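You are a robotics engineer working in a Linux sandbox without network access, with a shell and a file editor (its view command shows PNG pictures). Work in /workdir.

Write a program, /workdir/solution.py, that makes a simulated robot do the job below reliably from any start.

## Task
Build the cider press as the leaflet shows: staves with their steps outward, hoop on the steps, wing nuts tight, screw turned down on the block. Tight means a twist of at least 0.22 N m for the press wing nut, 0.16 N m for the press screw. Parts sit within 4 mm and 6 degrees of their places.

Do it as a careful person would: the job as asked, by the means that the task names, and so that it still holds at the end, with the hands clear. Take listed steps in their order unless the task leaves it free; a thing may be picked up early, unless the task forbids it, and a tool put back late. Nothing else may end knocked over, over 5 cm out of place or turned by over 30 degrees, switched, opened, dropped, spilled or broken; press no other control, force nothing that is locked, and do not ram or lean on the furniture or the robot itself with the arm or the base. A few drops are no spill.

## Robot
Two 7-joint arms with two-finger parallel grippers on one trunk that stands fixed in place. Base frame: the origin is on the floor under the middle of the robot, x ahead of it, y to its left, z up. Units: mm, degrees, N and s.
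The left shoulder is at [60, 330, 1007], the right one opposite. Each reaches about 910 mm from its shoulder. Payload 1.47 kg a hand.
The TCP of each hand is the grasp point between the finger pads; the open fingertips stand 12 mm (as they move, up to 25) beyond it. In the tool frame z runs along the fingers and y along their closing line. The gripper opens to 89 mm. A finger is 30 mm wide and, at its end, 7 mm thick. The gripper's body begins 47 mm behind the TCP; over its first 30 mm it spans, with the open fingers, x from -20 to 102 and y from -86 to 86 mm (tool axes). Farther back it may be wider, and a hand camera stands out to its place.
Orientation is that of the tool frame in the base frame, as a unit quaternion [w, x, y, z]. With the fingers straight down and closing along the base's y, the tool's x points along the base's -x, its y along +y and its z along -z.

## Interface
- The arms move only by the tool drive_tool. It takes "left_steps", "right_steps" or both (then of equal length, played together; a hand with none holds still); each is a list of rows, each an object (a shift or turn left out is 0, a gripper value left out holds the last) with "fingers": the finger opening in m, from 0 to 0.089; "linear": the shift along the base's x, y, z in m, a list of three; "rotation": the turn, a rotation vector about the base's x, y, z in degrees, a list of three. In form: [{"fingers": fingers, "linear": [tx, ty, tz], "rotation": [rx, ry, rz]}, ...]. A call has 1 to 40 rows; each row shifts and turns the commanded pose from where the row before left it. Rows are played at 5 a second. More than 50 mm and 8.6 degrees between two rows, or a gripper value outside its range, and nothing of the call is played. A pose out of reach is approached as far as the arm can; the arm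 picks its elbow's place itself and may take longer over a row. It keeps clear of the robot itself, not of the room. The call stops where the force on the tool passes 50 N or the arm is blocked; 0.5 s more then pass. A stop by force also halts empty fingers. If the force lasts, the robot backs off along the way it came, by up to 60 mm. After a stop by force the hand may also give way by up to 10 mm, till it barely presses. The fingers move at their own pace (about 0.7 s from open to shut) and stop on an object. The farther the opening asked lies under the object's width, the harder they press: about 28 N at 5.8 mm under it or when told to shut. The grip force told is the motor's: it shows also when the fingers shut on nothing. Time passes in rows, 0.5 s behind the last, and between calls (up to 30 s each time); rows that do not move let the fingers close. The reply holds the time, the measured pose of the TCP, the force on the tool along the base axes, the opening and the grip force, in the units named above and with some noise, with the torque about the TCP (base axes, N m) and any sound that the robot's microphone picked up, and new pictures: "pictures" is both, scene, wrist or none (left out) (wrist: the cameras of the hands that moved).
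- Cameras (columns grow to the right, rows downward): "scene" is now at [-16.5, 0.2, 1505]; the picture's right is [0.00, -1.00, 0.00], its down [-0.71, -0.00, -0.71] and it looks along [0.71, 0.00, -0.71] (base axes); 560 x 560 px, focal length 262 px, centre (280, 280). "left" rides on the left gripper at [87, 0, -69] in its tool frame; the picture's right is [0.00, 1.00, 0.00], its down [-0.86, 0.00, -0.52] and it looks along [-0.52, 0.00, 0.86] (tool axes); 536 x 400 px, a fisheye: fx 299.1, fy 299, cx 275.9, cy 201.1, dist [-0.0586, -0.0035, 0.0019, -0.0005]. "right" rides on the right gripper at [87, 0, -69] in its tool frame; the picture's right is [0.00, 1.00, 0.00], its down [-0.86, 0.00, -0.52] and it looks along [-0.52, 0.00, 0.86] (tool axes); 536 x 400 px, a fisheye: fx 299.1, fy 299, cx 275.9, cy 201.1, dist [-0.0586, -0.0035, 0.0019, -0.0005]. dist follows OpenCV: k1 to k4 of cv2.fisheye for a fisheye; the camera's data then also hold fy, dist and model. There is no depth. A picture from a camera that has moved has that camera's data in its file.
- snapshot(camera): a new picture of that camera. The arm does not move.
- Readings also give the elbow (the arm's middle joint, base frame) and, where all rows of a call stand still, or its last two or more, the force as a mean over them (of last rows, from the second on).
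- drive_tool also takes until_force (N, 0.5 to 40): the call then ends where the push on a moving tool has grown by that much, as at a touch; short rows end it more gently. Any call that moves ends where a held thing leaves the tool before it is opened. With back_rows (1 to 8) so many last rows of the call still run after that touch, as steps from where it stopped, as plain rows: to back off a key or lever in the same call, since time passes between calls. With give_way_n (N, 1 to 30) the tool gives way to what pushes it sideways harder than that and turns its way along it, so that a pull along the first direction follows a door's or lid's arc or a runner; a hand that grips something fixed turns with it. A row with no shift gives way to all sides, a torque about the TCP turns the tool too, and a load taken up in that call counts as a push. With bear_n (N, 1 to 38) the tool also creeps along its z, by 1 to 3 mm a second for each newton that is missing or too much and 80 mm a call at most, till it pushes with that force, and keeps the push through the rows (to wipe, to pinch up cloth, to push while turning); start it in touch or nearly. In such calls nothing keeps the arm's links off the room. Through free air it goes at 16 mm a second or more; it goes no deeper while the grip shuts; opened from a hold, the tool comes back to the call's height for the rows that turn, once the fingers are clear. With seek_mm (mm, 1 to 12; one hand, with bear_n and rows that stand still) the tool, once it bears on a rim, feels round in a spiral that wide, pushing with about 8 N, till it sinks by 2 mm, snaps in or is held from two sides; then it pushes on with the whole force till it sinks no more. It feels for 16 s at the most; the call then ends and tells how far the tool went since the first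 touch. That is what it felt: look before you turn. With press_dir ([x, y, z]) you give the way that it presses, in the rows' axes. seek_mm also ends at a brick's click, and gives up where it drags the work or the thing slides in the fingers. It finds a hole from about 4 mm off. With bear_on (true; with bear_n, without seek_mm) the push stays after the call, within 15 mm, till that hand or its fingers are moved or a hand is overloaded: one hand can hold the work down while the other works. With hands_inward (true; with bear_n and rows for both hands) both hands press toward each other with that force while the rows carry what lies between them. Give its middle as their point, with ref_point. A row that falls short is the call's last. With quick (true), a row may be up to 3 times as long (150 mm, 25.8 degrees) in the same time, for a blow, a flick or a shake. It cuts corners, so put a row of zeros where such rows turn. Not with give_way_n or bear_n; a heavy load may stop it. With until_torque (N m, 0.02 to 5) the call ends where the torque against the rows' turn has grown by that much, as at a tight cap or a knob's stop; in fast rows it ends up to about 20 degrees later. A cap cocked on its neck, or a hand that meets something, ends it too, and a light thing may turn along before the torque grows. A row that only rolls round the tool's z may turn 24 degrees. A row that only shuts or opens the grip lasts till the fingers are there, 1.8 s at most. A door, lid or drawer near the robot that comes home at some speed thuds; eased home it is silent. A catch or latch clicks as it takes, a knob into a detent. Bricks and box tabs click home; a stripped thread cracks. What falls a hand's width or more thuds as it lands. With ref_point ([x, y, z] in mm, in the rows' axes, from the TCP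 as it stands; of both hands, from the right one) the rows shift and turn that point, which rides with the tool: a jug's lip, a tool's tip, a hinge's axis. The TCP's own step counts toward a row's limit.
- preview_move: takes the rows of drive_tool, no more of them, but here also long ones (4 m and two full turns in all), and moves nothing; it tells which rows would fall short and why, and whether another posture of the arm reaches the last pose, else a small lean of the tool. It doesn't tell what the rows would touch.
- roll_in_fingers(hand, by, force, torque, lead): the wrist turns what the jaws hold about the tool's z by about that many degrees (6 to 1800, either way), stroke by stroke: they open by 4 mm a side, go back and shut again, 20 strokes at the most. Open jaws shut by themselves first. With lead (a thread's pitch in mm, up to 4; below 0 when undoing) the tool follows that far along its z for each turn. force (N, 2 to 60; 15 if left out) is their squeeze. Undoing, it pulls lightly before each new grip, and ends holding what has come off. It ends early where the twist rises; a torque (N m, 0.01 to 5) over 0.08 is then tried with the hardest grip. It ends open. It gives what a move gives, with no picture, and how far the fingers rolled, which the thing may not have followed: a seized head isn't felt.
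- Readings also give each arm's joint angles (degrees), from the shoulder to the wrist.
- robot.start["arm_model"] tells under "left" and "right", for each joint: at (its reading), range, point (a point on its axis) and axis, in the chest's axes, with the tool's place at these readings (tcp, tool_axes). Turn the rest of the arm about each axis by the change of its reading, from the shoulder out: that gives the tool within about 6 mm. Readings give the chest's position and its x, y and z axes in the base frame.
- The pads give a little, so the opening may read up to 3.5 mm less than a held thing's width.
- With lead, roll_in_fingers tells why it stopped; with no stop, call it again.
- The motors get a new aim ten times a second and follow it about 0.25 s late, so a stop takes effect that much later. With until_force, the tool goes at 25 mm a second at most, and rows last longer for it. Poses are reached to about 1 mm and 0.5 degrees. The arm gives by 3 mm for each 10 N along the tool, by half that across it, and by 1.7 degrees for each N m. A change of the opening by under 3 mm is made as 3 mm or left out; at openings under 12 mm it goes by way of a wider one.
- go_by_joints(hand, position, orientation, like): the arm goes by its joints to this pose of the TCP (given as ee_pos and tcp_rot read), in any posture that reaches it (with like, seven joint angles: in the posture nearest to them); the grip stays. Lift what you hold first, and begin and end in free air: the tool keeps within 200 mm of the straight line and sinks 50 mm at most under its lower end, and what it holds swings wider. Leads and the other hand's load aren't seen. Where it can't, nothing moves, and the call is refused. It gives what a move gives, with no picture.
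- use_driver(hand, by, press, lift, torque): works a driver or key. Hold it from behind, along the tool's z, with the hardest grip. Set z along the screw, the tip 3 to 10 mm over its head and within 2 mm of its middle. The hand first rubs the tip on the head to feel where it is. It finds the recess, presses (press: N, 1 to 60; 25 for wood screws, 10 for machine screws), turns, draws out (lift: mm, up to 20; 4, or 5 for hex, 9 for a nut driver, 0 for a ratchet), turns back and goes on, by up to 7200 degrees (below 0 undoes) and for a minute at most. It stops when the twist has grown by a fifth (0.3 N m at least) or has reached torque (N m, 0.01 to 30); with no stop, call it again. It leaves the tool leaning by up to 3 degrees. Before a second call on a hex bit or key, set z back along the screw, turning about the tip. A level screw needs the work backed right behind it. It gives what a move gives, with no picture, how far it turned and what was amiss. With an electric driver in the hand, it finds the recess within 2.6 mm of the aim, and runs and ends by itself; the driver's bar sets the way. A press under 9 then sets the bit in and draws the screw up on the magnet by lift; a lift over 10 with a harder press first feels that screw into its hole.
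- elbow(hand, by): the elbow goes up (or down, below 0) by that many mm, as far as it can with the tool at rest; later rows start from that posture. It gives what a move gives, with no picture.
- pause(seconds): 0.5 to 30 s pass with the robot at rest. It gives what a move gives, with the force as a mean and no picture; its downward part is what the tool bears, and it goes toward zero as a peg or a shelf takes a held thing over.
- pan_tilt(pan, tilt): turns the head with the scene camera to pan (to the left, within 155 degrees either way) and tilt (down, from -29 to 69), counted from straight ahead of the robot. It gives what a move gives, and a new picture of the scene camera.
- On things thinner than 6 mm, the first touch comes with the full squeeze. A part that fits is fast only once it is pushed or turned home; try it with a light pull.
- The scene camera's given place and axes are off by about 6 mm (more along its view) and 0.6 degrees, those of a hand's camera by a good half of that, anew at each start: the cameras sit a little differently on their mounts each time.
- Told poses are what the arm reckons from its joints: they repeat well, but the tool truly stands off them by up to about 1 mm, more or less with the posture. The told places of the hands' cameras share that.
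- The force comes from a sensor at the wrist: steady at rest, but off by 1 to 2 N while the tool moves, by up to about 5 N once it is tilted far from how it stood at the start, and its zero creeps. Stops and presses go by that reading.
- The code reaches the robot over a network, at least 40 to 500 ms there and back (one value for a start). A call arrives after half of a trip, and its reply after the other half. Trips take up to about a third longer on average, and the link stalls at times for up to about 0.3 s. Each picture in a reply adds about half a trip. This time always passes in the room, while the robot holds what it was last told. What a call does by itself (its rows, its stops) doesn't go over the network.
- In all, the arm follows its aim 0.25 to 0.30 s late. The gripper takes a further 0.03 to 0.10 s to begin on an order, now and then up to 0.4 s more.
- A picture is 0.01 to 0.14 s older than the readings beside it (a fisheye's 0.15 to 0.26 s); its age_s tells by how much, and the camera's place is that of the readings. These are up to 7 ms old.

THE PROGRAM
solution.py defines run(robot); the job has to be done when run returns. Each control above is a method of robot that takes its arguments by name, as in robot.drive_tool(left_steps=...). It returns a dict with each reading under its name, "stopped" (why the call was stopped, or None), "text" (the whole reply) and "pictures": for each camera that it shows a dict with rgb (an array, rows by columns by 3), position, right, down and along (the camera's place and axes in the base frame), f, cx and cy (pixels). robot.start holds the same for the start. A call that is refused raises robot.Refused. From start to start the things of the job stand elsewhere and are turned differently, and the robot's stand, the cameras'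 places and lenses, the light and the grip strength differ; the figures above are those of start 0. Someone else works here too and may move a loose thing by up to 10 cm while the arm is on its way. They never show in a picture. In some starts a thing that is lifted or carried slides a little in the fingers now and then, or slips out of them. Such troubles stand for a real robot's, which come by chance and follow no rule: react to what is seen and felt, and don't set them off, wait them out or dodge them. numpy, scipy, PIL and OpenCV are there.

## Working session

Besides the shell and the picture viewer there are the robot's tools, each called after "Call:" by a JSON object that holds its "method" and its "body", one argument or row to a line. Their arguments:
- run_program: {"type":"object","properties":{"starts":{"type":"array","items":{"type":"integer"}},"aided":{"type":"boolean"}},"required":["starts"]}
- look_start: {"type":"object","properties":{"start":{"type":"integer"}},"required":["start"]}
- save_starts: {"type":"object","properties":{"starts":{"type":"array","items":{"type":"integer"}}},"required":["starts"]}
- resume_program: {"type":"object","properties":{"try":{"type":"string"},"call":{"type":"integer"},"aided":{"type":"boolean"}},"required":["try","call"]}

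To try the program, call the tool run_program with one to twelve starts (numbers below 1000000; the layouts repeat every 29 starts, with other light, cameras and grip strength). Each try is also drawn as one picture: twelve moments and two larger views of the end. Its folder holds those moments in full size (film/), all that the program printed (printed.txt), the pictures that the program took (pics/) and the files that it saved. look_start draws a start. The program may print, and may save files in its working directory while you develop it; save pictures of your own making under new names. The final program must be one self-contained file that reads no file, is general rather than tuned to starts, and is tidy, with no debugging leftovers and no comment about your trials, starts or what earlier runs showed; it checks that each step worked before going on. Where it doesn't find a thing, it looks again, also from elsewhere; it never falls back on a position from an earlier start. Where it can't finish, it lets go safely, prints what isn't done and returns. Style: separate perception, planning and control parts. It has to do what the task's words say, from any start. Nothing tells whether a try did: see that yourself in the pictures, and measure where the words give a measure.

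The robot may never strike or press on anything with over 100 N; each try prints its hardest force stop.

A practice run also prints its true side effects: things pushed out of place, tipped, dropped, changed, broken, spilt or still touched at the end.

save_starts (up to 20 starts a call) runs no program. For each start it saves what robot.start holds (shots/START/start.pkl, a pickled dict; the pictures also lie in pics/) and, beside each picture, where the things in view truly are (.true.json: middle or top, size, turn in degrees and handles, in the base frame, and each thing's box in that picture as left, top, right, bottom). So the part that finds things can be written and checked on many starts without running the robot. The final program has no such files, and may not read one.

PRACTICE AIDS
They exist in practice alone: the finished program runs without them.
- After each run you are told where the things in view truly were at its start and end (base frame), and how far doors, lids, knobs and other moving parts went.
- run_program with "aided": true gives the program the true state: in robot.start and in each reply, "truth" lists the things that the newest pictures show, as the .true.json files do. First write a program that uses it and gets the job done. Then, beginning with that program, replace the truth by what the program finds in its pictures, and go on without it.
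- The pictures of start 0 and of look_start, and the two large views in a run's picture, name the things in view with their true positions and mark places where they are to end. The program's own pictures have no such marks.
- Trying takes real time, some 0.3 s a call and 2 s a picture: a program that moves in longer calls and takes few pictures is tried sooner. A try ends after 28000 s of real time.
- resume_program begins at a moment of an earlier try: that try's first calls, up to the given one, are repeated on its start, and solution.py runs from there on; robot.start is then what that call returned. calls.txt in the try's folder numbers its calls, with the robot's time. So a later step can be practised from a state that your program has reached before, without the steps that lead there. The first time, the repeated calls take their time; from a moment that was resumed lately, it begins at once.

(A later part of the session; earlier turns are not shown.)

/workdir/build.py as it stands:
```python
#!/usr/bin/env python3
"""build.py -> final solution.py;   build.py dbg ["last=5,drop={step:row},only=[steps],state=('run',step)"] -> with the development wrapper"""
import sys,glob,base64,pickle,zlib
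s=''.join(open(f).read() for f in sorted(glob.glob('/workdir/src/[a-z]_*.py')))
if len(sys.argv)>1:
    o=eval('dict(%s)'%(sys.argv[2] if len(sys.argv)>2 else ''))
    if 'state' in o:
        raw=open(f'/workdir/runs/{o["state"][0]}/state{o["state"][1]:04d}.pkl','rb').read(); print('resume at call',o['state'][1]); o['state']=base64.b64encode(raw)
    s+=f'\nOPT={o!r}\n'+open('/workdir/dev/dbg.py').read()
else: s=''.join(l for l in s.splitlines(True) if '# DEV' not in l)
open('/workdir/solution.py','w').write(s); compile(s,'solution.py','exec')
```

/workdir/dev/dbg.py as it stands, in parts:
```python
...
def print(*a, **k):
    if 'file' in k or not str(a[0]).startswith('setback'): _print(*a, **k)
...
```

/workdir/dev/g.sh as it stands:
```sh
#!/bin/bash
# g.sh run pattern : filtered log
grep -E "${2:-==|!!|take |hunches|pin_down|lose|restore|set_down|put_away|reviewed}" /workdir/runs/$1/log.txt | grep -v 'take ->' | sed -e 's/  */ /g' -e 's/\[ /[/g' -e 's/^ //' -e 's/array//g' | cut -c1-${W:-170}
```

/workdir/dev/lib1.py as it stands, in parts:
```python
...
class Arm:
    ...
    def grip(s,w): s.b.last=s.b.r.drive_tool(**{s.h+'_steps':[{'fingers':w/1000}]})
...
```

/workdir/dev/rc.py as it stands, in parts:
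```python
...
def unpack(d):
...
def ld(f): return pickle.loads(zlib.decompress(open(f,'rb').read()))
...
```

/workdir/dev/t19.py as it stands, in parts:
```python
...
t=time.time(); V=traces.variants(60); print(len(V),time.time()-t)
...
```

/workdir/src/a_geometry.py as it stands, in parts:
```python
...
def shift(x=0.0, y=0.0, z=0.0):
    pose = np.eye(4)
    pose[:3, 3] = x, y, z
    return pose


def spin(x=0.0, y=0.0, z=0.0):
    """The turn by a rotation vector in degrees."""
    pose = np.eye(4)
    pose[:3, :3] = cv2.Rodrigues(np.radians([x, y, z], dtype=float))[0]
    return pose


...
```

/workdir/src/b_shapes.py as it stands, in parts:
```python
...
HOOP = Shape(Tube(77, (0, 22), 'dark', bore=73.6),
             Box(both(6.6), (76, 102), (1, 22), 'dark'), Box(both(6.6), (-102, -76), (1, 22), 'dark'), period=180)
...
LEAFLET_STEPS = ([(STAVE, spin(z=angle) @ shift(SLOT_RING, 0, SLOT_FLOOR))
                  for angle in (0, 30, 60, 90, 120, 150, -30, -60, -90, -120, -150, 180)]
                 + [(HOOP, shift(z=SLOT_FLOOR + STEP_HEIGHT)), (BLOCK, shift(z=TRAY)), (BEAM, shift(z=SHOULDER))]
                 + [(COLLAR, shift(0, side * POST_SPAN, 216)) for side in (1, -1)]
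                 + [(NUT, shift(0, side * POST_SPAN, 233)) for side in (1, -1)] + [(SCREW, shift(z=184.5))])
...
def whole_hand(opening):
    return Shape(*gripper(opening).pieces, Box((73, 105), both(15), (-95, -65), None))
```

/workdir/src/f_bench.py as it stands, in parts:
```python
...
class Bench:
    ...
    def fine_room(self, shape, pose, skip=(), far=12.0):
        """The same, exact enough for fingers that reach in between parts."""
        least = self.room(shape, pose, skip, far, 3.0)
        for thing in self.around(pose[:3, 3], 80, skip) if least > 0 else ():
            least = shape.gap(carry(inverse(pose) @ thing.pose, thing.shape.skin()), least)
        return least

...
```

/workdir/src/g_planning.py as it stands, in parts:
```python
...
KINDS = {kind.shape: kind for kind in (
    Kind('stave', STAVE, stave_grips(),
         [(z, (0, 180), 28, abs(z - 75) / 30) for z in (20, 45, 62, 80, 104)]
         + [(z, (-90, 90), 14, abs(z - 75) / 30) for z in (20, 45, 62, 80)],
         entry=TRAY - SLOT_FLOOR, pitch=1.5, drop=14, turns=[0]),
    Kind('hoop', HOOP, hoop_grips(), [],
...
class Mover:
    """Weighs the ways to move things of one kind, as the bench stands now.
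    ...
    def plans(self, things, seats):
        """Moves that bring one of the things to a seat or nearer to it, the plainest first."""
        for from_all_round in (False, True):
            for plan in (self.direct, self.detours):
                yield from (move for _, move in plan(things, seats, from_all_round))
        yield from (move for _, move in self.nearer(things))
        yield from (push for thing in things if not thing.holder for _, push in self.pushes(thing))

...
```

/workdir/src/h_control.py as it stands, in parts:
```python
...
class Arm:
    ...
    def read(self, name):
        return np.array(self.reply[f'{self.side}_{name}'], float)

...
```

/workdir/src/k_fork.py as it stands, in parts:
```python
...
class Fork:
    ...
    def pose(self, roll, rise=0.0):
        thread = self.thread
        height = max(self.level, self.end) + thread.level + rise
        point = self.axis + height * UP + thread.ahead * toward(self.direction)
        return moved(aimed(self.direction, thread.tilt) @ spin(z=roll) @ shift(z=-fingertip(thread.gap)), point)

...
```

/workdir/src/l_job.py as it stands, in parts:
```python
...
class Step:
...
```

```bash
cd /workdir && W=200 dev/g.sh 031_start32 'HOOP|hoop' | head -40; n=$(grep -n '== step 12' runs/031_start32/log.txt | head -1 | cut -d: -f1); sed -n "$n,+45p" runs/031_start32/log.txt | sed -e 's/  */ /g' | cut -c1-190; ls runs/031_start32/pics | wc -l; ls runs/031_start32/pics | sed -n 1,6p; grep -n "HOOP" src/g_planning.py src/b_shapes.py
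```

```text
42 75 see HOOP 12 d [2.7 0.5 -0. -0. 0. -0.5] s0.76 a0.77 n2490 at [845. 341.8 751.6] lean0
42 75 see HOOP 12 d [2.8 0.5 -0. -0. 0. -1.4] s0.65 a0.59 n2546 at [845. 341.8 751.6] lean0
42 75 see HOOP 12 d [2.8 0.5 -0. -0. 0. 0.3] s0.64 a0.56 n2579 at [845. 341.8 751.6] lean0
42 75 see HOOP 12 d [2.8 0.5 -0. -0. 0. 1.4] s0.67 a0.61 n2492 at [845. 341.8 751.6] lean0
42 75 restore HOOP [845. 341.8 751.6] lean0
475 955 see HOOP 12 d [0.1 0.2 -0.6 -0.1 0. -0.1] s0.77 a0.78 n2482 at [845.1 342. 751. ] lean0
475 955 == step 12 HOOP real 1570
476 955 take hoop left [845. 341.8 751.6] lean0 to [744.9 10.2 856.6] e24 h39>40 tilt25>25 w5 drop18 st583/588 real 1585
480 976 see HOOP 1 d [0.1 -0.1 0.6 -0. 0. -0.2] s0.73 a0.82 n725
487 987 see HOOP 1 d [0.9 0.4 -1.2 -1.4 0.1 -0.8] s0.88 a0.73 n706
492 1005 see HOOP 1 d [-2.7 -0.3 3.1 0.4 -1.3 1.8] s0.80 a0.73 n716
492 1005 see HOOP 1 d [-2.7 -0.2 3.2 0.3 -1.4 1.8] s0.80 a0.70 n714
492 1005 see HOOP 1 d [0.6 -0.4 -4.1 2. -1.3 -1.7] s0.89 a0.79 n714
492 1005 see HOOP 1 d [4. -0.6 -11.3 2. -1.3 -1.7] s0.88 a0.79 n712
492 1005 see HOOP 1 d [-5.7 -1.3 0.8 2.5 -0.5 1.9] s0.39 a0.57 n595
492 1005 see HOOP 1 d [-3.1 -0.4 -3.5 0.9 0.2 1.2] s0.42 a0.56 n590
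492 1005 see HOOP 1 d [-2.7 -0.2 3.2 2. -1.3 -1.7] s0.88 a0.79 n713
492 1005 see HOOP 1 d [1.5 -0.4 -5.9 1. -1.4 0.5] s0.80 a0.73 n717
499 1016 see HOOP 1 d [-0.5 -0.6 0.4 -0.3 -0.1 -1.5] s0.77 a0.70 n524
499 1016 see HOOP 1 d [-0.9 0.5 -0.3 -0.5 -0.1 -0.8] s0.29 a0.51 n609
499 1016 see HOOP 1 d [-2.6 2.7 -13.6 4.4 -1.4 2.8] s0.60 a0.67 n518
621 1229 see HOOP 12 d [-0.6 -0.5 -1.2 0.2 -0. 4. ] s0.73 a0.79 n2913 at [744.3 9.7 866.3] lean0
688 1355 see HOOP 11 d [-0.2 -0.5 -1.9 0.4 -0. 4. ] s0.72 a0.78 n2463 at [744.7 9.6 865.7] lean0
763 1516 see HOOP 12 d [-0.9 -0.6 -1. 0. 0.1 3.9] s0.73 a0.74 n2871 at [744. 9.6 866.6] lean0
817 1626 see HOOP 11 d [-0.5 -0.7 -1.4 0.1 -0.1 3.8] s0.75 a0.78 n2350 at [744.3 9.5 866.2] lean0
1396 2620 see HOOP 12 d [-0.5 -0.5 -1.4 0.3 -0. 3.9] s0.74 a0.79 n2815 at [744.4 9.7 866.2] lean0
 475 955 == step 12 HOOP real 1570
 476 955 can_make -> True
 476 955 take hoop left [845. 341.8 751.6] lean0 to [744.9 10.2 856.6] e24 h39>40 tilt25>25 w5 drop18 st583/588 real 1585
 480 976 see HOOP 1 d [ 0.1 -0.1 0.6 -0. 0. -0.2] s0.73 a0.82 n725
 482 980 > l [794.7 397.9 778.5] F [-0.3, 0.4, -0.1] M [-0.05, -0.06, -0.05] w 23.6 []
 484 984 > l [795.4 397.4 798.3] F [-0.1, 0.2, -1.1] M [0.04, 0.05, -0.04] w 3.6 []
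 487 987 see HOOP 1 d [ 0.9 0.4 -1.2 -1.4 0.1 -0.8] s0.88 a0.73 n706
 487 987 check_load -> held [-0.4 -0.4 0.3]
 487 987 take -> w 3.6 q [ 2. 52. -6. 74. -18. 36. 51.]
 488 987 carry [834. 334. 788.] [689. 250. 984.] [ 657. 160. 1005.] [655. 67. 990.] [713. 23. 927.] [745. 10. 899.]
 492 1005 see HOOP 1 d [-2.7 -0.3 3.1 0.4 -1.3 1.8] s0.80 a0.73 n716
 492 1005 see HOOP 1 d [-2.7 -0.2 3.2 0.3 -1.4 1.8] s0.80 a0.70 n714
 492 1005 see HOOP 1 d [ 0.6 -0.4 -4.1 2. -1.3 -1.7] s0.89 a0.79 n714
 492 1005 see HOOP 1 d [ 4. -0.6 -11.3 2. -1.3 -1.7] s0.88 a0.79 n712
 492 1005 see HOOP 1 d [-5.7 -1.3 0.8 2.5 -0.5 1.9] s0.39 a0.57 n595
 492 1005 see HOOP 1 d [-3.1 -0.4 -3.5 0.9 0.2 1.2] s0.42 a0.56 n590
 492 1005 see HOOP 1 d [-2.7 -0.2 3.2 2. -1.3 -1.7] s0.88 a0.79 n713
 492 1005 see HOOP 1 d [ 1.5 -0.4 -5.9 1. -1.4 0.5] s0.80 a0.73 n717
 492 1005 check_load -> held [ 3.3 0.3 -4. ]
 492 1005 see PRESS 1 d [ 0.5 -0.5 -0.9 -0. -0. 0. ] s0.92 a0.61 n503
 496 1011 > l [692.5 63.9 913.5] F [0.0, 0.2, -1.5] M [0.06, 0.05, -0.04] w 3.2 []
 496 1011 enter -> True h17.7
 496 1011 lower -> h17.7
 498 1015 > l [691.1 64.3 959. ] F [-0.1, 0.4, -0.2] M [-0.05, -0.03, -0.05] w 24.0 []
 499 1016 see HOOP 1 d [-0.5 -0.6 0.4 -0.3 -0.1 -1.5] s0.77 a0.70 n524
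 499 1016 see HOOP 1 d [-0.9 0.5 -0.3 -0.5 -0.1 -0.8] s0.29 a0.51 n609
 499 1016 see HOOP 1 d [ -2.6 2.7 -13.6 4.4 -1.4 2.8] s0.60 a0.67 n518
 499 1016 set_down -> [-0.5 -0.6 0.4 -0.3 -0.1 -1.5]
 499 1016 == step 13 BLOCK real 1649
 503 1023 can_make -> True
 503 1023 take block right [ 805.5 -254.2 805.6] lean0 to [744.9 10.2 780.6] e100 h3>30 tilt30>30 w36 drop0 st555/603 real 1656
 507 1028 see BLOCK 1 d [-0.4 0.2 -1.5 0.1 -0.1 -0. ] s0.88 a0.94 n358
 509 1032 > r [ 798.8 -253.4 869.9] F [1.2, -1.2, -1.4] M [0.21, 0.04, 0.07] w 60.0 []
 511 1035 > r [ 799.1 -253.5 889.9] F [1.2, -1.1, -3.7] M [0.18, 0.03, 0.05] w 35.6 []
 514 1038 see BLOCK 1 d [-0.1 -0.3 0.4 0.1 0.1 0.1] s0.73 a0.89 n340
 514 1038 see BLOCK 1 d [-0.1 -0.3 0.5 0.1 0.1 0.1] s0.73 a0.89 n340
 514 1038 see BLOCK 1 d [ 3.9 -0.3 -6.5 0.1 0.1 0.1] s0.73 a0.89 n338
 514 1038 see BLOCK 1 d [ 4.8 -1.8 -6.4 0.7 0.9 0.4] s0.43 a0.91 n331
 514 1038 see BLOCK 1 d [ 6.7 0. -6.3 -0. 2.2 0. ] s0.26 a0.91 n321
 514 1038 see BLOCK 1 d [ 7.1 4.3 -7.9 -1.4 2.5 -0.8] s0.29 a0.90 n310
 514 1038 see BLOCK 1 d [-0.1 -0.3 0.4 0.1 0.1 0.1] s0.73 a0.89 n340
 514 1038 see BLOCK 1 d [ 4.9 -0.3 -8.2 0.1 0.1 0.1] s0.72 a0.89 n340
 514 1038 check_load -> held [-0.4 0.3 -0.1]
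 514 1038 take -> w 35.6 q [-13. 42. 25. 83. -32. 31. 23.]
 515 1038 carry [ 809. -242. 784.] [ 850. -130. 928.] [822. -79. 940.] [785. -35. 933.] [762. -11. 914.] [745. 10. 899.]
 519 1053 see BLOCK 1 d [ 0.3 -0.2 0.3 0.1 0.3 0.1] s0.72 a0.89 n342
496
000_left.json
000_left.png
000_right.json
000_right.png
000_scene.json
000_scene.png
src/g_planning.py:329:    Kind('hoop', HOOP, hoop_grips(), [],
src/b_shapes.py:26:HOOP = Shape(Tube(77, (0, 22), 'dark', bore=73.6),
src/b_shapes.py:50:                 + [(HOOP, shift(z=SLOT_FLOOR + STEP_HEIGHT)), (BLOCK, shift(z=TRAY)), (BEAM, shift(z=SHOULDER))]
```

```bash
cd /workdir && sed -n 195,576p src/g_planning.py
```

```text
                share = dice.random()
                nearer = way[k] + 0.4 * (share * way[k - 1] + (1 - share) * way[k + 1] - way[k])
                if self.advance(way[k - 1], nearer)[1] and self.advance(nearer, way[k + 1])[1]:
                    way[k] = nearer
        return way

    def way(self, dice):
        """The corners of a free way, as states, or None."""
        if self.advance(self.start, self.goal)[1]:
            return [self.start, self.goal]
        way = self.grow(dice)
        return way and self.shorten(way, dice)

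    def poses(self, way):
        """A pose for each row: short rows where there is little room, and a rest at each corner."""
        poses = []
        for a, b in zip(way, way[1:]):
            move, share = b - a, 0.0
            longest = 1 / max(np.linalg.norm(move[:3]) / 45, (abs(move[3]) + np.linalg.norm(move[4:])) / 8, 1)
            while share < 1:
                room = min(self.room(a + move * min(1, share + ahead)) for ahead in (0, longest))
                share = min(1, share + min(longest, max(4, 8 + room) / (travel(a, b) + 1e-6)))
                poses.append(pose_of(a + move * share))
            poses += [poses[-1]] * (1 if self.room(b) > 30 else 2)
        return poses


# ======================================================================================
# Planning: grips and moves
# ======================================================================================

class Grip:
    """A way to hold a part: the tool in the part's frame, the part's width there and the opening to come with."""

    def __init__(self, pose, width, opening, cost=0.0):
        self.pose, self.width, self.opening, self.cost = pose, width, opening, cost


def top_grip(point, direction, tilt, width, opening, cost, bank=0.0):
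    """A grip from above, with the middle of the fingertips at a point."""
    tips = shift(*point) @ spin(*bank * toward(direction)) @ aimed(direction, tilt)
    return Grip(tips @ shift(z=-fingertip(width)), width, opening, cost)


def stave_grips():
    """By the faces or the edges of the tongue; the shallow grips are for gaps between other staves."""
    for tilt in (-40, -35, -30, -25, -20, -15, -10, 0, 10, 13, 15, 17, 20, 25, 30, 35, 40, 45):
        cost = abs(tilt - 18) / 40 + max(0, abs(tilt) - 35) / 10
        sine, cosine, lead = abs(np.sin(np.radians(tilt))), np.cos(np.radians(tilt)), np.sign(tilt)
        for direction, less in itertools.product((-90, 90), (0, 3)):
            point = [-3, 0, STAVE_HEIGHT - min(14, 22.5 - 15 * sine) + less] + 3 * lead * toward(direction)
            yield top_grip(point, direction, tilt, 8, 20, cost + less / 5)
        for direction in (0, 180):
            for depth, more in ((30, 0.7), (13, 2.0)):
                point = [-3, 0, STAVE_HEIGHT - depth + 15 * sine] + (15 * cosine - 2) * lead * toward(direction)
                yield top_grip(point, direction, tilt, 28, 42, cost + more)


def hoop_grips():
    for around, side, tilt in itertools.product(range(0, 360, 10), (-1, 1), range(10, 50, 5)):
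        if abs(wrap(around - 90, 180)) > 25:
            direction, sine = around + side * 90, np.sin(np.radians(tilt))
            point = 74.8 * toward(around) + (22 - 14 + 15 * sine) * UP + 16 * sine * toward(direction)
            yield top_grip(point, direction, tilt, 5, 24, tilt / 30)


def block_grips():
    for direction, tilt in itertools.product(range(0, 360, 15), (25, 30, 35, 40, 50)):
        yield top_grip(6 * toward(direction) + 110 * UP, direction, tilt, 36, 60, tilt / 40)


def beam_grips():
    """The beam's weight hangs best under a grip whose tips are a little past its middle."""
    for direction, tilt in itertools.product((-90, 90), (10, 30, 44, 46, 48, 50, 52, 54, 56)):
        for ahead in (-50, -35, -20, 0, 10, 20, 30, 45, 60):
            point = ahead * toward(direction) + (2 + 15 * np.sin(np.radians(tilt))) * UP
            yield top_grip(point, direction, tilt, 36, 43, ((ahead - tilt / 5) / 15) ** 2)


def collar_grips():
    for direction, tilt in itertools.product(range(0, 360, 15), (10, 15, 20, 25, 35, 45)):
        ahead = 15 * np.cos(np.radians(tilt)) - 7 * np.cos(np.radians(2 * tilt))
        point = ahead * toward(direction) + (1.6 + 15 * np.sin(np.radians(tilt))) * UP
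        yield top_grip(point, direction, tilt, 26, 42, (tilt / 15) ** 2)


def nut_grips():
    for direction, tilt in itertools.product((0, 180), (-20, -15, -8, 0, 8, 15, 20, 28)):
        yield top_grip((11 + 15 * abs(np.sin(np.radians(tilt)))) * UP, direction, tilt, 4, 26, abs(tilt - 12) / 10)


def screw_grips():
    """By the hub, or by one arm of the round bar, on which the hand can also lean sideways."""
    for direction in (0, 180):
        for tilt in (20, 28, 33, 38, 45):
            yield top_grip(6 * toward(direction) + 86 * UP, direction, tilt, 22, 44, tilt / 30)
        for tilt, bank in itertools.product((10, 25), (-50, -40, -30, 30, 40, 50)):
            under = carry(spin(*bank * toward(direction)), -9 * UP)
            yield top_grip(96 * UP - 27 * toward(direction) + under, direction, tilt, 13, 44, 3 + abs(bank) / 30, bank)


def side_grips(height, directions, width, cost=0.0):
    """Grips from all round, for a part that has fallen: the jaws close across its axis at a height."""
    for direction, around in itertools.product(directions, range(0, 360, 15)):
        frame = shift(z=height) @ spin(z=direction) @ spin(y=around)
        for aside, depth in itertools.product((-9, 0, 9), (1.5, 3.5, 5.5, 7.5, 12)):
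            yield Grip(frame @ shift(aside, 0, depth - fingertip(width)), width, width + 14,
                       cost + 8 / depth + abs(aside) / 9)


class Kind:
    """How the parts of one shape are handled.

    girths: where it can be taken from the side, as arguments of side_grips; entry: how far over
    its seat a part first meets what guides it; drop: from how far over the seat it may be let go;
    pitch: spacing of the tries at a hole that it missed; turns: the turns about its seat's z that will do;
    play: by how many degrees it may swing sideways as the jaws shut.
    """

    def __init__(self, name, shape, grips, girths, entry, pitch, drop=0, turns=range(0, 360, 15), play=0.4):
        self.name, self.shape, self.grips, self.girths = name, shape, list(grips), girths
        self.entry, self.pitch, self.drop, self.turns, self.play = entry, pitch, drop, turns, play

    def all_grips(self):
        return self.grips + [grip for girth in self.girths for grip in side_grips(*girth)]


ALL_ROUND = range(0, 360, 15)
KINDS = {kind.shape: kind for kind in (
    Kind('stave', STAVE, stave_grips(),
         [(z, (0, 180), 28, abs(z - 75) / 30) for z in (20, 45, 62, 80, 104)]
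         + [(z, (-90, 90), 14, abs(z - 75) / 30) for z in (20, 45, 62, 80)],
         entry=TRAY - SLOT_FLOOR, pitch=1.5, drop=14, turns=[0]),
    Kind('hoop', HOOP, hoop_grips(), [],
         entry=STAVE_HEIGHT - STEP_HEIGHT, pitch=1.5, drop=18, turns=[0, 180], play=2.5),
    Kind('block', BLOCK, block_grips(), [(z, ALL_ROUND, 36, z / 40) for z in (70, 100)], entry=100, pitch=4),
    Kind('crossbeam', BEAM, beam_grips(), [(13, (-90, 90), 36, 2)],
         entry=POST_TOP - SHOULDER, pitch=1.2, drop=16, turns=[0, 180]),
    Kind('collar', COLLAR, collar_grips(), [(4, ALL_ROUND, 26)], entry=26, pitch=1.0),
    Kind('wing nut', NUT, nut_grips(), [(14, (-90, 90), 37, 1), (5, (0, 180), 18)],
         entry=9, pitch=0.8),
    Kind('screw', SCREW, screw_grips(), [(z, ALL_ROUND, 12) for z in (55, 68)], entry=31.5, pitch=1.0))}

HOVER = 18.0        # a part waits so far over its entry while the camera checks it
APPROACH = 45.0     # the open hand waits so far over its grip


class Seat:
    """A place for a part; its entry is 0 on the bare table."""

    def __init__(self, pose, entry=0.0, holder=None):
        self.pose, self.entry, self.holder = pose, entry, holder


class Move:
    """One arm takes a thing with a grip and brings it to a seat, letting go `drop` over it."""

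    def __init__(self, side, thing, grip, seat, drop=0.0):
        self.side, self.thing, self.grip, self.seat, self.drop = side, thing, grip, seat, drop
        self.kind = KINDS[thing.shape]


class Push:
    """One arm pushes a thing along with its shut fingertips, from one pose of the tool to another."""

    def __init__(self, side, thing, start, end):
        self.side, self.thing, self.start, self.end = side, thing, start, end
        self.kind = KINDS[thing.shape]


def tightness(room):
    return np.inf if room < 0.8 else 4 / room


def cheapest(choices, further_cost, count):
    """The best few of (rough cost, choice) pairs, with a further cost that is worked out only where it can matter."""
    good = []
    for rough, choice in sorted(choices, key=lambda pair: pair[0]):
        if rough == np.inf or (len(good) == count and rough + 1.2 >= good[-1][0]):
            break
        cost = rough + further_cost(choice)
        if cost < np.inf:
            good = sorted(good + [(cost, choice)], key=lambda pair: pair[0])[:count]
    return good


class Mover:
    """Weighs the ways to move things of one kind, as the bench stands now.

    A rough cost is a lower bound that leaves out what the hand might touch.
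    """

    def __init__(self, bench, kind):
        self.bench, self.kind = bench, kind
        for name in ('holds', 'taking', 'setting', 'reaching'):
            setattr(self, name, functools.lru_cache(maxsize=None)(getattr(self, name)))

    def room(self, opening, tool, thing):
        return self.bench.fine_room(whole_hand(round(opening)), tool, [thing])

    def elbow_room(self, side, thing, *tools):
        """The cost of bringing the arm near things."""
        return max(tightness(arm_room(self.bench, side, tool, [thing]) / 4) for tool in tools)

    def rank(self, thing):
        """The cost of taking a thing out of a rack before those that it has to pass, and near the table's edge."""
        def way(other):
            return np.linalg.norm(other.middle - self.bench.press.middle)

        mates = self.bench.group(thing)[1:]
        to_pass = sum(way(mate) < way(thing) for mate in mates)
        return max(0, WELL_IN + 100 - thing.middle[0]) / 40 + 0.8 * to_pass if mates else 0

    def holds(self, thing, from_all_round):
        """The ways for an arm to reach a thing, as (rough cost, side, grip)."""
        holds, rank = [], self.rank(thing)
        for grip in self.kind.all_grips if from_all_round else self.kind.grips:
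            tool = thing.pose @ grip.pose
            if tool[2, 2] < -0.3 and abs(tool[2, 1]) < 0.8 and lowest_tip(tool, grip.width) > self.bench.height + 0.8:
                holds += [(rank + grip.cost + 3 * thing.mishaps[side, grip] + strain(side, tool)
                           + strain(side, moved(tool, APPROACH * UP)), side, grip) for side in SHOULDERS]
        return [hold for hold in holds if hold[0] < np.inf]

    def taking(self, thing, grip):
        """The cost of the tight spots round the hand as it takes a thing."""
        tool, wide, cost = thing.pose @ grip.pose, grip.opening, 0.0
        for opening, rise in ((wide, 0), (grip.width, 0), (wide, APPROACH / 2), (wide, APPROACH)):
            if cost < np.inf:
                cost += tightness(self.room(opening, withdrawn(tool, rise), thing)) / 2
        for pose, least in ((tool, 1), (withdrawn(tool, APPROACH), 9)) if cost < np.inf else ():
            if whole_hand(wide).gap(carry(inverse(pose) @ thing.pose, thing.shape.skin(3.0)), least) < least:
                return np.inf
        return cost

    def reaching(self, side, grip, seat):
        """The rough cost of bringing a grip to a seat."""
        tool = seat.pose @ grip.pose
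        if abs(tool[2, 1]) > 0.8:
            return np.inf
        rises = min(self.kind.drop, seat.entry), seat.entry + HOVER
        return sum(strain(side, moved(tool, rise * UP)) for rise in rises)

    def setting(self, thing, grip, seat):
        """The cost of the tight spots round the hand at a seat, and the drop that makes it least."""
        tool, top, opening = seat.pose @ grip.pose, seat.entry + HOVER, grip.width + 5
        drops = np.arange(0, min(self.kind.drop, seat.entry) + 1, 1.0)
        cost, best = np.inf, 0.0
        for drop in drops if self.room(opening, moved(tool, drops[-1] * UP), thing) > 0 else ():
            if drop / 5 < cost:
                room = self.room(opening, moved(tool, drop * UP), thing)
                cost, best = min((cost, best), (tightness(room) + drop / 5, drop))
        for rise in ((top + best) / 2, top):
            if cost < np.inf:
                cost += tightness(self.room(opening, moved(tool, rise * UP), thing)) / 2
        return cost, best

    def direct(self, things, seats, from_all_round=False, count=4):
        """The cheapest few moves that bring one of the things to one of the seats, with their costs."""
        def further_cost(choice):
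            side, thing, grip, seat = choice
            cost = self.elbow_room(side, thing, thing.pose @ grip.pose, seat.pose @ grip.pose)
            cost = cost if cost == np.inf else cost + self.taking(thing, grip)
            return cost if cost == np.inf else cost + self.setting(thing, grip, seat)[0]

        choices = [(cost + self.reaching(side, grip, seat), (side, thing, grip, seat))
                   for thing in things for cost, side, grip in self.holds(thing, from_all_round) for seat in seats]
        return [(cost, Move(side, thing, grip, seat, self.setting(thing, grip, seat)[1]))
                for cost, (side, thing, grip, seat) in cheapest(choices, further_cost, count)]

    def spots(self, thing, rest=np.eye(4)):
        """Free places where a thing can stay as in `rest`, with their costs; near and safe ones come first."""
        if thing.shape is SCREW and lean(rest) < 45:
            for stand in self.bench.loose(STAND):
                yield from ((0, Seat(stand.pose @ IN_STAND[0][1] @ spin(z=turn), 33, stand)) for turn in ALL_ROUND)
            return
        places = [(np.hypot(x - thing.middle[0], y - thing.middle[1]) / 150 + max(0, WELL_IN - x) / 40, x, y)
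                  for x in np.arange(*FREE_AREA[0], 35) for y in np.arange(*FREE_AREA[1], 40)]
        period = max(thing.shape.period, 90) if lean(rest) < 1 else 360
        for (cost, x, y), turn in itertools.product(sorted(places), range(0, period, 30)):
            pose = shift(x, y, self.bench.height) @ spin(z=turn) @ rest
            points = carry(pose, thing.shape.skin())
            if points[:, 0].min() > FREE_AREA[0][0] - 35 and self.bench.apart(points, [thing], 26) > 25:
                yield cost, Seat(pose)

    def onward(self, thing, spot, seats):
        """The cost of the best move from a spot to one of the seats."""
        def further_cost(choice):
            side, grip, seat = choice
            cost = self.elbow_room(side, thing, spot.pose @ grip.pose, seat.pose @ grip.pose)
            cost = cost if cost == np.inf else cost + self.setting(thing, grip, seat)[0]
            return cost if cost == np.inf else cost + self.taking(there, grip)

        there = Thing(thing.shape, spot.pose)
        choices = [(cost + self.reaching(side, grip, seat), (side, grip, seat))
                   for cost, side, grip in self.holds(there, False) for seat in seats]
        return min([cost for cost, _ in cheapest(choices, further_cost, 1)], default=np.inf)

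    def detours(self, things, seats, from_all_round=False, count=4):
        """Moves to a free spot, from which the thing can be brought to a seat with another grip."""
        moves = []
        for thing in things:
            enough = len(moves) + 4 * count
            takeable = any(self.taking(thing, grip) < np.inf for _, _, grip in self.holds(thing, from_all_round))
            for cost, spot in self.spots(thing) if takeable else ():
                for first, move in self.direct([thing], [spot], from_all_round, 1):
                    then = self.onward(thing, spot, seats) if seats else 0
                    moves += [(cost + first + then, move)] if then < np.inf else []
                if len(moves) >= enough:
                    break
        return sorted(moves, key=lambda pair: pair[0])[:count]

    def nearer(self, things, count=4):
        """Moves that leave a thing lying as it does, but where there is more room to take it."""
        dice, moves = np.random.default_rng(sum(sum(thing.mishaps.values()) for thing in things)), []
        for thing in things:
            rest = thing.shape.rest(thing.pose)
            for cost, spot in itertools.islice(self.spots(thing, rest), 200):
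                if np.linalg.norm(spot.pose[:2, 3] - thing.pose[:2, 3]) > 60 and dice.random() < 0.2:
                    crowding = tightness(self.bench.apart(carry(spot.pose, thing.shape.skin()), [thing], 60) / 30)
                    moves += [(cost + crowding + first, move) for first, move in self.direct([thing], [spot], True, 1)]
        return sorted(moves, key=lambda pair: pair[0])[:count]

    def shoves(self, thing):
        """Level shifts of a thing that nothing is in the way of; the cheap ones end near the robot, in the open."""
        skin, bench = carry(thing.pose, thing.shape.skin(4.0)), self.bench
        least = min(bench.apart(skin, [thing], 1), 1) - 2
        for angle, length in itertools.product(range(0, 360, 15), (35, 70)):
            by = length * toward(angle)
            x, y = (thing.middle + by)[:2]
            if (min(thing.middle[0], FREE_AREA[0][0] + 30) < x < max(thing.middle[0], FREE_AREA[0][1])
                    and abs(y) < max(abs(thing.middle[1]), FREE_AREA[1][1])
                    and all(bench.apart(skin + share * by, [thing], 1) > least for share in np.linspace(0.2, 1, 5))):
                crowding = (40 - bench.apart(skin + by, [thing], 40)) / 10
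                yield max(0, x - 700) / 25 + max(0, WELL_IN - x) / 40 + crowding, by

    def pushes(self, thing, count=4):
        """Pushes for a thing that cannot be taken where it lies."""
        def further_cost(push):
            rooms = [self.bench.fine_room(whole_hand(0), withdrawn(push.start, rise))
                     for rise in (0, APPROACH / 2, APPROACH)]
            rooms += [self.room(0, blend(push.start, push.end, share), thing) for share in (0.25, 0.5, 0.75, 1)]
            return tightness(min(rooms)) + self.elbow_room(push.side, thing, push.start, push.end)

        skin, choices = carry(thing.pose, thing.shape.skin(3.0)), []
        floor = max(skin[:, 2].min(), self.bench.height) + 2.5
        dice = np.random.default_rng(sum(thing.mishaps.values()))
        for (cost, by), aside in itertools.product(list(self.shoves(thing)), (0, -0.6, 0.6)):
            ahead, across = by / np.linalg.norm(by), np.cross(UP, by) / np.linalg.norm(by)
            line = (skin - thing.middle) @ across
            lane = skin[np.abs(line - aside * line.max()) < 8]
            if not len(lane):
                continue
            touch = lane[(lane @ ahead).argmin()] * (1, 1, 0)
            for side, turn, tilt in itertools.product(SHOULDERS, range(-90, 91, 30), (0, 25, 45, 56)):
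                tool = aimed(bearing(side, touch) + turn, tilt)
                corner = carry(tool, [-15 * (tilt > 0), 0, fingertip(0)])
                end = moved(tool, touch + floor * UP - corner + by - 5 * ahead)
                for back in (10, 25):
                    start = moved(end, -by - back * ahead)
                    rough = (cost + 2 * abs(aside) + tilt / 60 + dice.random() + strain(side, start)
                             + strain(side, withdrawn(start, APPROACH)) + strain(side, end))
                    choices.append((rough, Push(side, thing, start, end)))
        return cheapest(choices, further_cost, count)

    def plans(self, things, seats):
        """Moves that bring one of the things to a seat or nearer to it, the plainest first."""
        for from_all_round in (False, True):
            for plan in (self.direct, self.detours):
                yield from (move for _, move in plan(things, seats, from_all_round))
        yield from (move for _, move in self.nearer(things))
        yield from (push for thing in things if not thing.holder for _, push in self.pushes(thing))

    def put_downs(self, side, thing, grip):
        """Moves that put a held thing on a free spot: upright, as it hangs, or as it lies under an upright hand."""
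        def further_cost(spot):
            return self.setting(thing, grip, spot)[0] + self.elbow_room(side, thing, spot.pose @ grip.pose)

        for rest in (np.eye(4), *map(thing.shape.rest, (thing.pose, aimed(0, 0) @ inverse(grip.pose)))):
            spots = itertools.islice(self.spots(thing, rest), 400)
            choices = [(cost + self.reaching(side, grip, spot), spot) for cost, spot in spots]
            yield from (Move(side, thing, grip, spot) for _, spot in cheapest(choices, further_cost, 6))
```

```bash
cd /workdir && cat dev/t35.py; sed -n 1,60p src/b_shapes.py
```

```text
exec(open('/workdir/dev/rc.py').read())
for run,k in [(r,k) for r in sys.argv[1:] for k in (12,14)]:
    sh,pl=LEAFLET_STEPS[k]
    n=[l.split()[0] for l in open(f'/workdir/runs/{run}/log.txt') if f'== step {k} ' in l]
    for c in n:
        b=unpack(ld(f'/workdir/runs/{run}/state{int(c):04d}.pkl')['bench']); b.ground(); st=Step(sh,b.press.pose@pl); t=time.time()
        m=next(Mover(b,KINDS[sh]).plans(b.loose(sh),st.seats),None)
        if not isinstance(m,Move): print(run,c,m); continue
        a=m.thing.pose@m.grip.pose
        print(run,c,N[sh],m.side,'tilt%.0f open%d drop%.0f'%(np.degrees(np.arcsin(a[2,0])),m.grip.opening,m.drop),m.seat.pose[:3,3].round(),'room %.1f'%b.fine_room(whole_hand(m.grip.opening),a,[m.thing]),'%.0fs'%(time.time()-t),flush=True)


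# ======================================================================================
# Shapes: each part has its origin in the middle of its underside, with z up
# ======================================================================================

def both(half):
    return -half, half


ROUND = 1       # the period of a shape that is alike all round
TRAY, SLOT_FLOOR, SLOT_RING = 40.0, 20.0, 70.0
POST_SPAN, SHOULDER, POST_TOP = 122.0, 190.0, 242.0
STAVE_HEIGHT, STEP_HEIGHT = 120.0, 96.0

PRESS = Shape(
    Box(both(99), both(144), (0, 19), 'red'),
    Tube(92, (19, TRAY - 0.1), None),
    Box((-119, -88), both(12.5), (20, 34), None),
    *[Box((62.35, 77.65), both(14.6), (TRAY - 0.2, TRAY), 'dark', spin(z=a)) for a in range(0, 360, 30)],
    *[Tube(radius, z, stuff, at=shift(y=side * POST_SPAN)) for side in (-1, 1)
      for radius, z, stuff in ((8.5, (19, SHOULDER), None), (5, (SHOULDER, POST_TOP), 'steel'))], period=180)
STAVE = Shape(Box(both(7), both(14), (0, STEP_HEIGHT), 'wood'),
              Box((-7, 1), both(14), (STEP_HEIGHT, STAVE_HEIGHT), 'wood'))
RACK = Shape(Box(both(68), both(54), (0, 20), 'wood'))
HOOP = Shape(Tube(77, (0, 22), 'dark', bore=73.6),
             Box(both(6.6), (76, 102), (1, 22), 'dark'), Box(both(6.6), (-102, -76), (1, 22), 'dark'), period=180)
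BLOCK = Shape(Tube(59, (0, 16), 'wood'), Tube(18, (16, 126), 'wood'), Tube(13.8, (126, 130), 'steel'), period=ROUND)
BEAM = Shape(Box(both(17.9), both(142), (0, 26), 'red'),
             Tube(12.9, (25.9, 26.1), 'brass', bore=6.9), Tube(6.9, (25.9, 26.1), 'dark'),
             *[Tube(5.8, (25.9, 26.1), 'dark', at=shift(y=side * POST_SPAN)) for side in (-1, 1)], period=180)
COLLAR = Shape(Tube(13, (0, 8), 'brass', bore=5.6), period=ROUND)
NUT = Shape(Tube(9, (0, 10), 'steel', bore=5.3),
            Box((8.8, 19), both(1.9), (4, 23.6), 'steel'), Box((-19, -8.8), both(1.9), (4, 23.6), 'steel'),
            period=180)
SCREW = Shape(Tube(5.9, (0, 87), 'steel'), Tube(10.9, (87, 105), 'dark'),
              Tube(6.4, both(35.7), 'dark', at=shift(z=96) @ spin(y=90)), period=180)
STAND = Shape(Tube(30, (0, 5.3), 'wood'), Tube(18, (5.3, 42), 'wood'), period=ROUND)
LEAFLET = Shape(Box((0, 2), both(210), (0, 301), 'print', spin(y=28.8)), Box((0, 191), both(210), (0, 2), 'print'))

IN_RACK = [(STAVE, shift(x, y, 6)) for x in (46, 0, -46) for y in (-26, 26)]
IN_STAND = [(SCREW, shift(z=9))]
FULL_RACK = Shape(*RACK.pieces, *[piece for shape, at in IN_RACK for piece in shape.placed(at)])
FULL_STAND = Shape(*STAND.pieces, *[piece for shape, at in IN_STAND for piece in shape.placed(at)], period=180)
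CONTENTS = {FULL_RACK: (RACK, IN_RACK), FULL_STAND: (STAND, IN_STAND)}

# The leaflet's steps: each part with its seat in the frame of the press.
LEAFLET_STEPS = ([(STAVE, spin(z=angle) @ shift(SLOT_RING, 0, SLOT_FLOOR))
                  for angle in (0, 30, 60, 90, 120, 150, -30, -60, -90, -120, -150, 180)]
                 + [(HOOP, shift(z=SLOT_FLOOR + STEP_HEIGHT)), (BLOCK, shift(z=TRAY)), (BEAM, shift(z=SHOULDER))]
                 + [(COLLAR, shift(0, side * POST_SPAN, 216)) for side in (1, -1)]
                 + [(NUT, shift(0, side * POST_SPAN, 233)) for side in (1, -1)] + [(SCREW, shift(z=184.5))])
PARTS = list(dict.fromkeys(shape for shape, _ in LEAFLET_STEPS))
BERTHS = {RACK: IN_RACK, STAND: IN_STAND, PRESS: LEAFLET_STEPS}


def fingertip(opening):
    """How far the fingertips stand beyond the TCP; they swing on links of 55 mm."""
    return np.sqrt(55 ** 2 - (opening / 2 - 9) ** 2) - 29.9
```

```bash
cd /workdir && cat > dev/t36.py <<'EOF'
exec(open('/workdir/dev/rc.py').read())
b=unpack(ld('/workdir/runs/031_start32/state0499.pkl')['bench'])
sh,pl=LEAFLET_STEPS[12]
h=[t for t in b.things if t.shape is HOOP][0]
for turn in (7,-7):
    h.fitted=False; h.pose=b.press.pose@pl@spin(z=turn)@shift(z=-.5)
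    st=Step(sh,b.press.pose@pl); t=time.time()
    m=next(Mover(b,KINDS[sh]).plans([h],st.seats),None)
    if not isinstance(m,Move): print(m,time.time()-t); continue
    a=m.thing.pose@m.grip.pose
    print(m.side,'tilt%.0f open%d drop%.0f'%(np.degrees(np.arcsin(a[2,0])),m.grip.opening,m.drop),m.seat.pose[:3,3].round(),'room %.1f'%b.fine_room(whole_hand(m.grip.opening),a,[m.thing]),'%.0fs'%(time.time()-t),flush=True)
EOF
./build.py && timeout 500 python3 dev/t36.py; cat dev/rc.py | head -20; for r in runs/031_* runs/029_* runs/030_*; do echo -n "$r: "; grep -E 'see HOOP 1[0-2] d.*at \[ ?74' $r/log.txt | tail -1 | sed -e 's/  */ /g' | cut -c1-100; echo; done | grep see
```

```text
None 3.028129816055298
None 2.8166556358337402
# offline recovery cases
exec(open('/workdir/dev/pv.py').read())
import zlib
N={v:k for k,v in list(globals().items()) if isinstance(v,Shape)}
def unpack(d):
    G = globals(); b = Bench(d['things'][0][1], [])
    for n, p, f, h in d['things'][1:]: t = Thing(G[n], p); t.fitted = f; b.things.append(t)
    for t, (n, p, f, h) in zip(b.things, d['things']): t.holder = h and b.things[h]
    for g in d['lost']:
        ts = [Thing(G[n], p) for n, p in g]; b.lost.append(ts)
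        for t in ts[1:]: t.holder = ts[0]
    b.palettes = {k and G[k]: np.float64(v) / 100 for k, v in d['palettes'].items()}
    return b
def ld(f): return pickle.loads(zlib.decompress(open(f,'rb').read()))
def case(f):
    d=ld(f); pics=[]
    for p in d['pics']:
        m=Mount(); vars(m).update(p['mount']); q=Picture(p['data'],m,p['opening']); q.raw=np.asarray(p['data']['rgb']); pics.append(q)
    tr={}
    for ts in d['truth'] or []:
runs/031_start31: 1194 2165 see HOOP 12 d [-1.3 0.4 -1.1 0.2 0.1 0.5] s0.75 a0.76 n2915 at [743.3 9.8 866.4] lean0
runs/031_start32: 1396 2620 see HOOP 12 d [-0.5 -0.5 -1.4 0.3 -0. 3.9] s0.74 a0.79 n2815 at [744.4 9.7 866.2] lean0
runs/031_start33: 1117 2357 see HOOP 12 d [-1.6 -0.1 -1.6 0.1 0.1 0.1] s0.69 a0.74 n2890 at [743.5 9.9 866. ] lean0
runs/031_start38: 1033 1924 see HOOP 12 d [-0.9 -1.5 -1.5 -0.2 -0.1 -0.3] s0.74 a0.76 n2909 at [744. 9. 865.7] lean0
runs/031_start39: 1002 2207 see HOOP 12 d [-1. 1. -1.4 -0.2 -0.1 0.3] s0.67 a0.77 n2889 at [743.7 11.8 865.6] lean0
runs/031_start40: 1142 2277 see HOOP 12 d [-1.7 -0.3 -0.8 -0.2 0.2 -0.3] s0.62 a0.74 n2963 at [742.8 8.9 866.3] lean0
runs/031_start42: 1020 2070 see HOOP 12 d [-0.7 -2. -1.2 -0.1 -0.1 -0.3] s0.72 a0.76 n3459 at [744. 8.1 866.2] lean0
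runs/031_start43: 1065 2011 see HOOP 12 d [-1.9 1.2 -1.1 0.1 0.1 -0.8] s0.75 a0.80 n2974 at [742.6 10.8 865.6] lean0
runs/031_start44: 1164 2127 see HOOP 12 d [-0.3 -1.5 -1.3 0.2 -0.3 -0.2] s0.63 a0.78 n2954 at [744.2 7.9 866.1] lean0
runs/031_start45: 1035 2007 see HOOP 12 d [-0.9 1.3 -1.3 -0. -0.1 -0.1] s0.74 a0.79 n2924 at [743.8 11.3 866. ] lean0
runs/029_start17: 1122 2360 see HOOP 12 d [ 0.3 -0.8 -0.3 0. -0. -3. ] s0.57 a0.76 n2912 at [744.8 9.6 866.7] lean0
runs/029_start18: 1281 2490 see HOOP 12 d [-0.9 -0.7 -1.6 -0. -0.1 -0.1] s0.64 a0.72 n2871 at [744. 9.6 866. ] lean0
runs/029_start19: 1148 2179 see HOOP 12 d [-0.9 -0.2 -1.5 -0. -0.2 0.2] s0.65 a0.75 n2909 at [743.8 9.7 865.9] lean0
runs/029_start6: 1065 2068 see HOOP 12 d [-0.5 0.2 -1.3 0.2 0.3 0.2] s0.62 a0.77 n2856 at [743.9 9.2 865.8] lean0
runs/029_start7: 1197 2657 see HOOP 12 d [-0. -0.8 -1.9 0. -0. -0.2] s0.63 a0.83 n2801 at [744.7 9. 865.5] lean0
runs/029_start8: 1148 2387 see HOOP 12 d [-1.5 -1.6 -1.2 0.2 0.2 0.1] s0.70 a0.72 n2917 at [742.9 7.9 865.7] lean0
runs/030_start0:  593 1192 see HOOP 12 d [ 0.6 -1.1 -1. 0.2 0.1 0.6] s0.63 a0.76 n3217 at [745.1 9. 866.2] lean0
runs/030_start1:  598 1193 see HOOP 12 d [-0.9 0.1 -1. 0. -0. -0.5] s0.74 a0.74 n3343 at [743.7 9.8 866.2] lean0
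runs/030_start19:  662 1303 see HOOP 12 d [-0.1 -0.9 -1.5 0.1 -0.3 0.1] s0.66 a0.73 n3161 at [744.5 9.1 866. ] lean0
runs/030_start6:  709 1431 see HOOP 11 d [0.8 0.5 0.4 0.2 0.1 0. ] s0.60 a0.71 n2880 at [745.2 9.3 867.5] lean0
runs/030_start7:  764 1779 see HOOP 12 d [ 0.8 -0.5 -2. -0.1 0. 0.1] s0.64 a0.76 n3207 at [745.4 9.4 865.3] lean0
runs/030_start9:  839 1724 see HOOP 12 d [-0.6 -0.5 -1.1 0.2 -0.1 -0.2] s0.72 a0.75 n3317 at [743.9 9.9 866. ] lean0
```

```bash
cd /workdir && cp -r src src_v10 && ./build.py dbg "lean=1,wall=5000" && df -h /workdir | tail -1
```

```text
/dev/vda        252G  7.7G   74G  10% /
```

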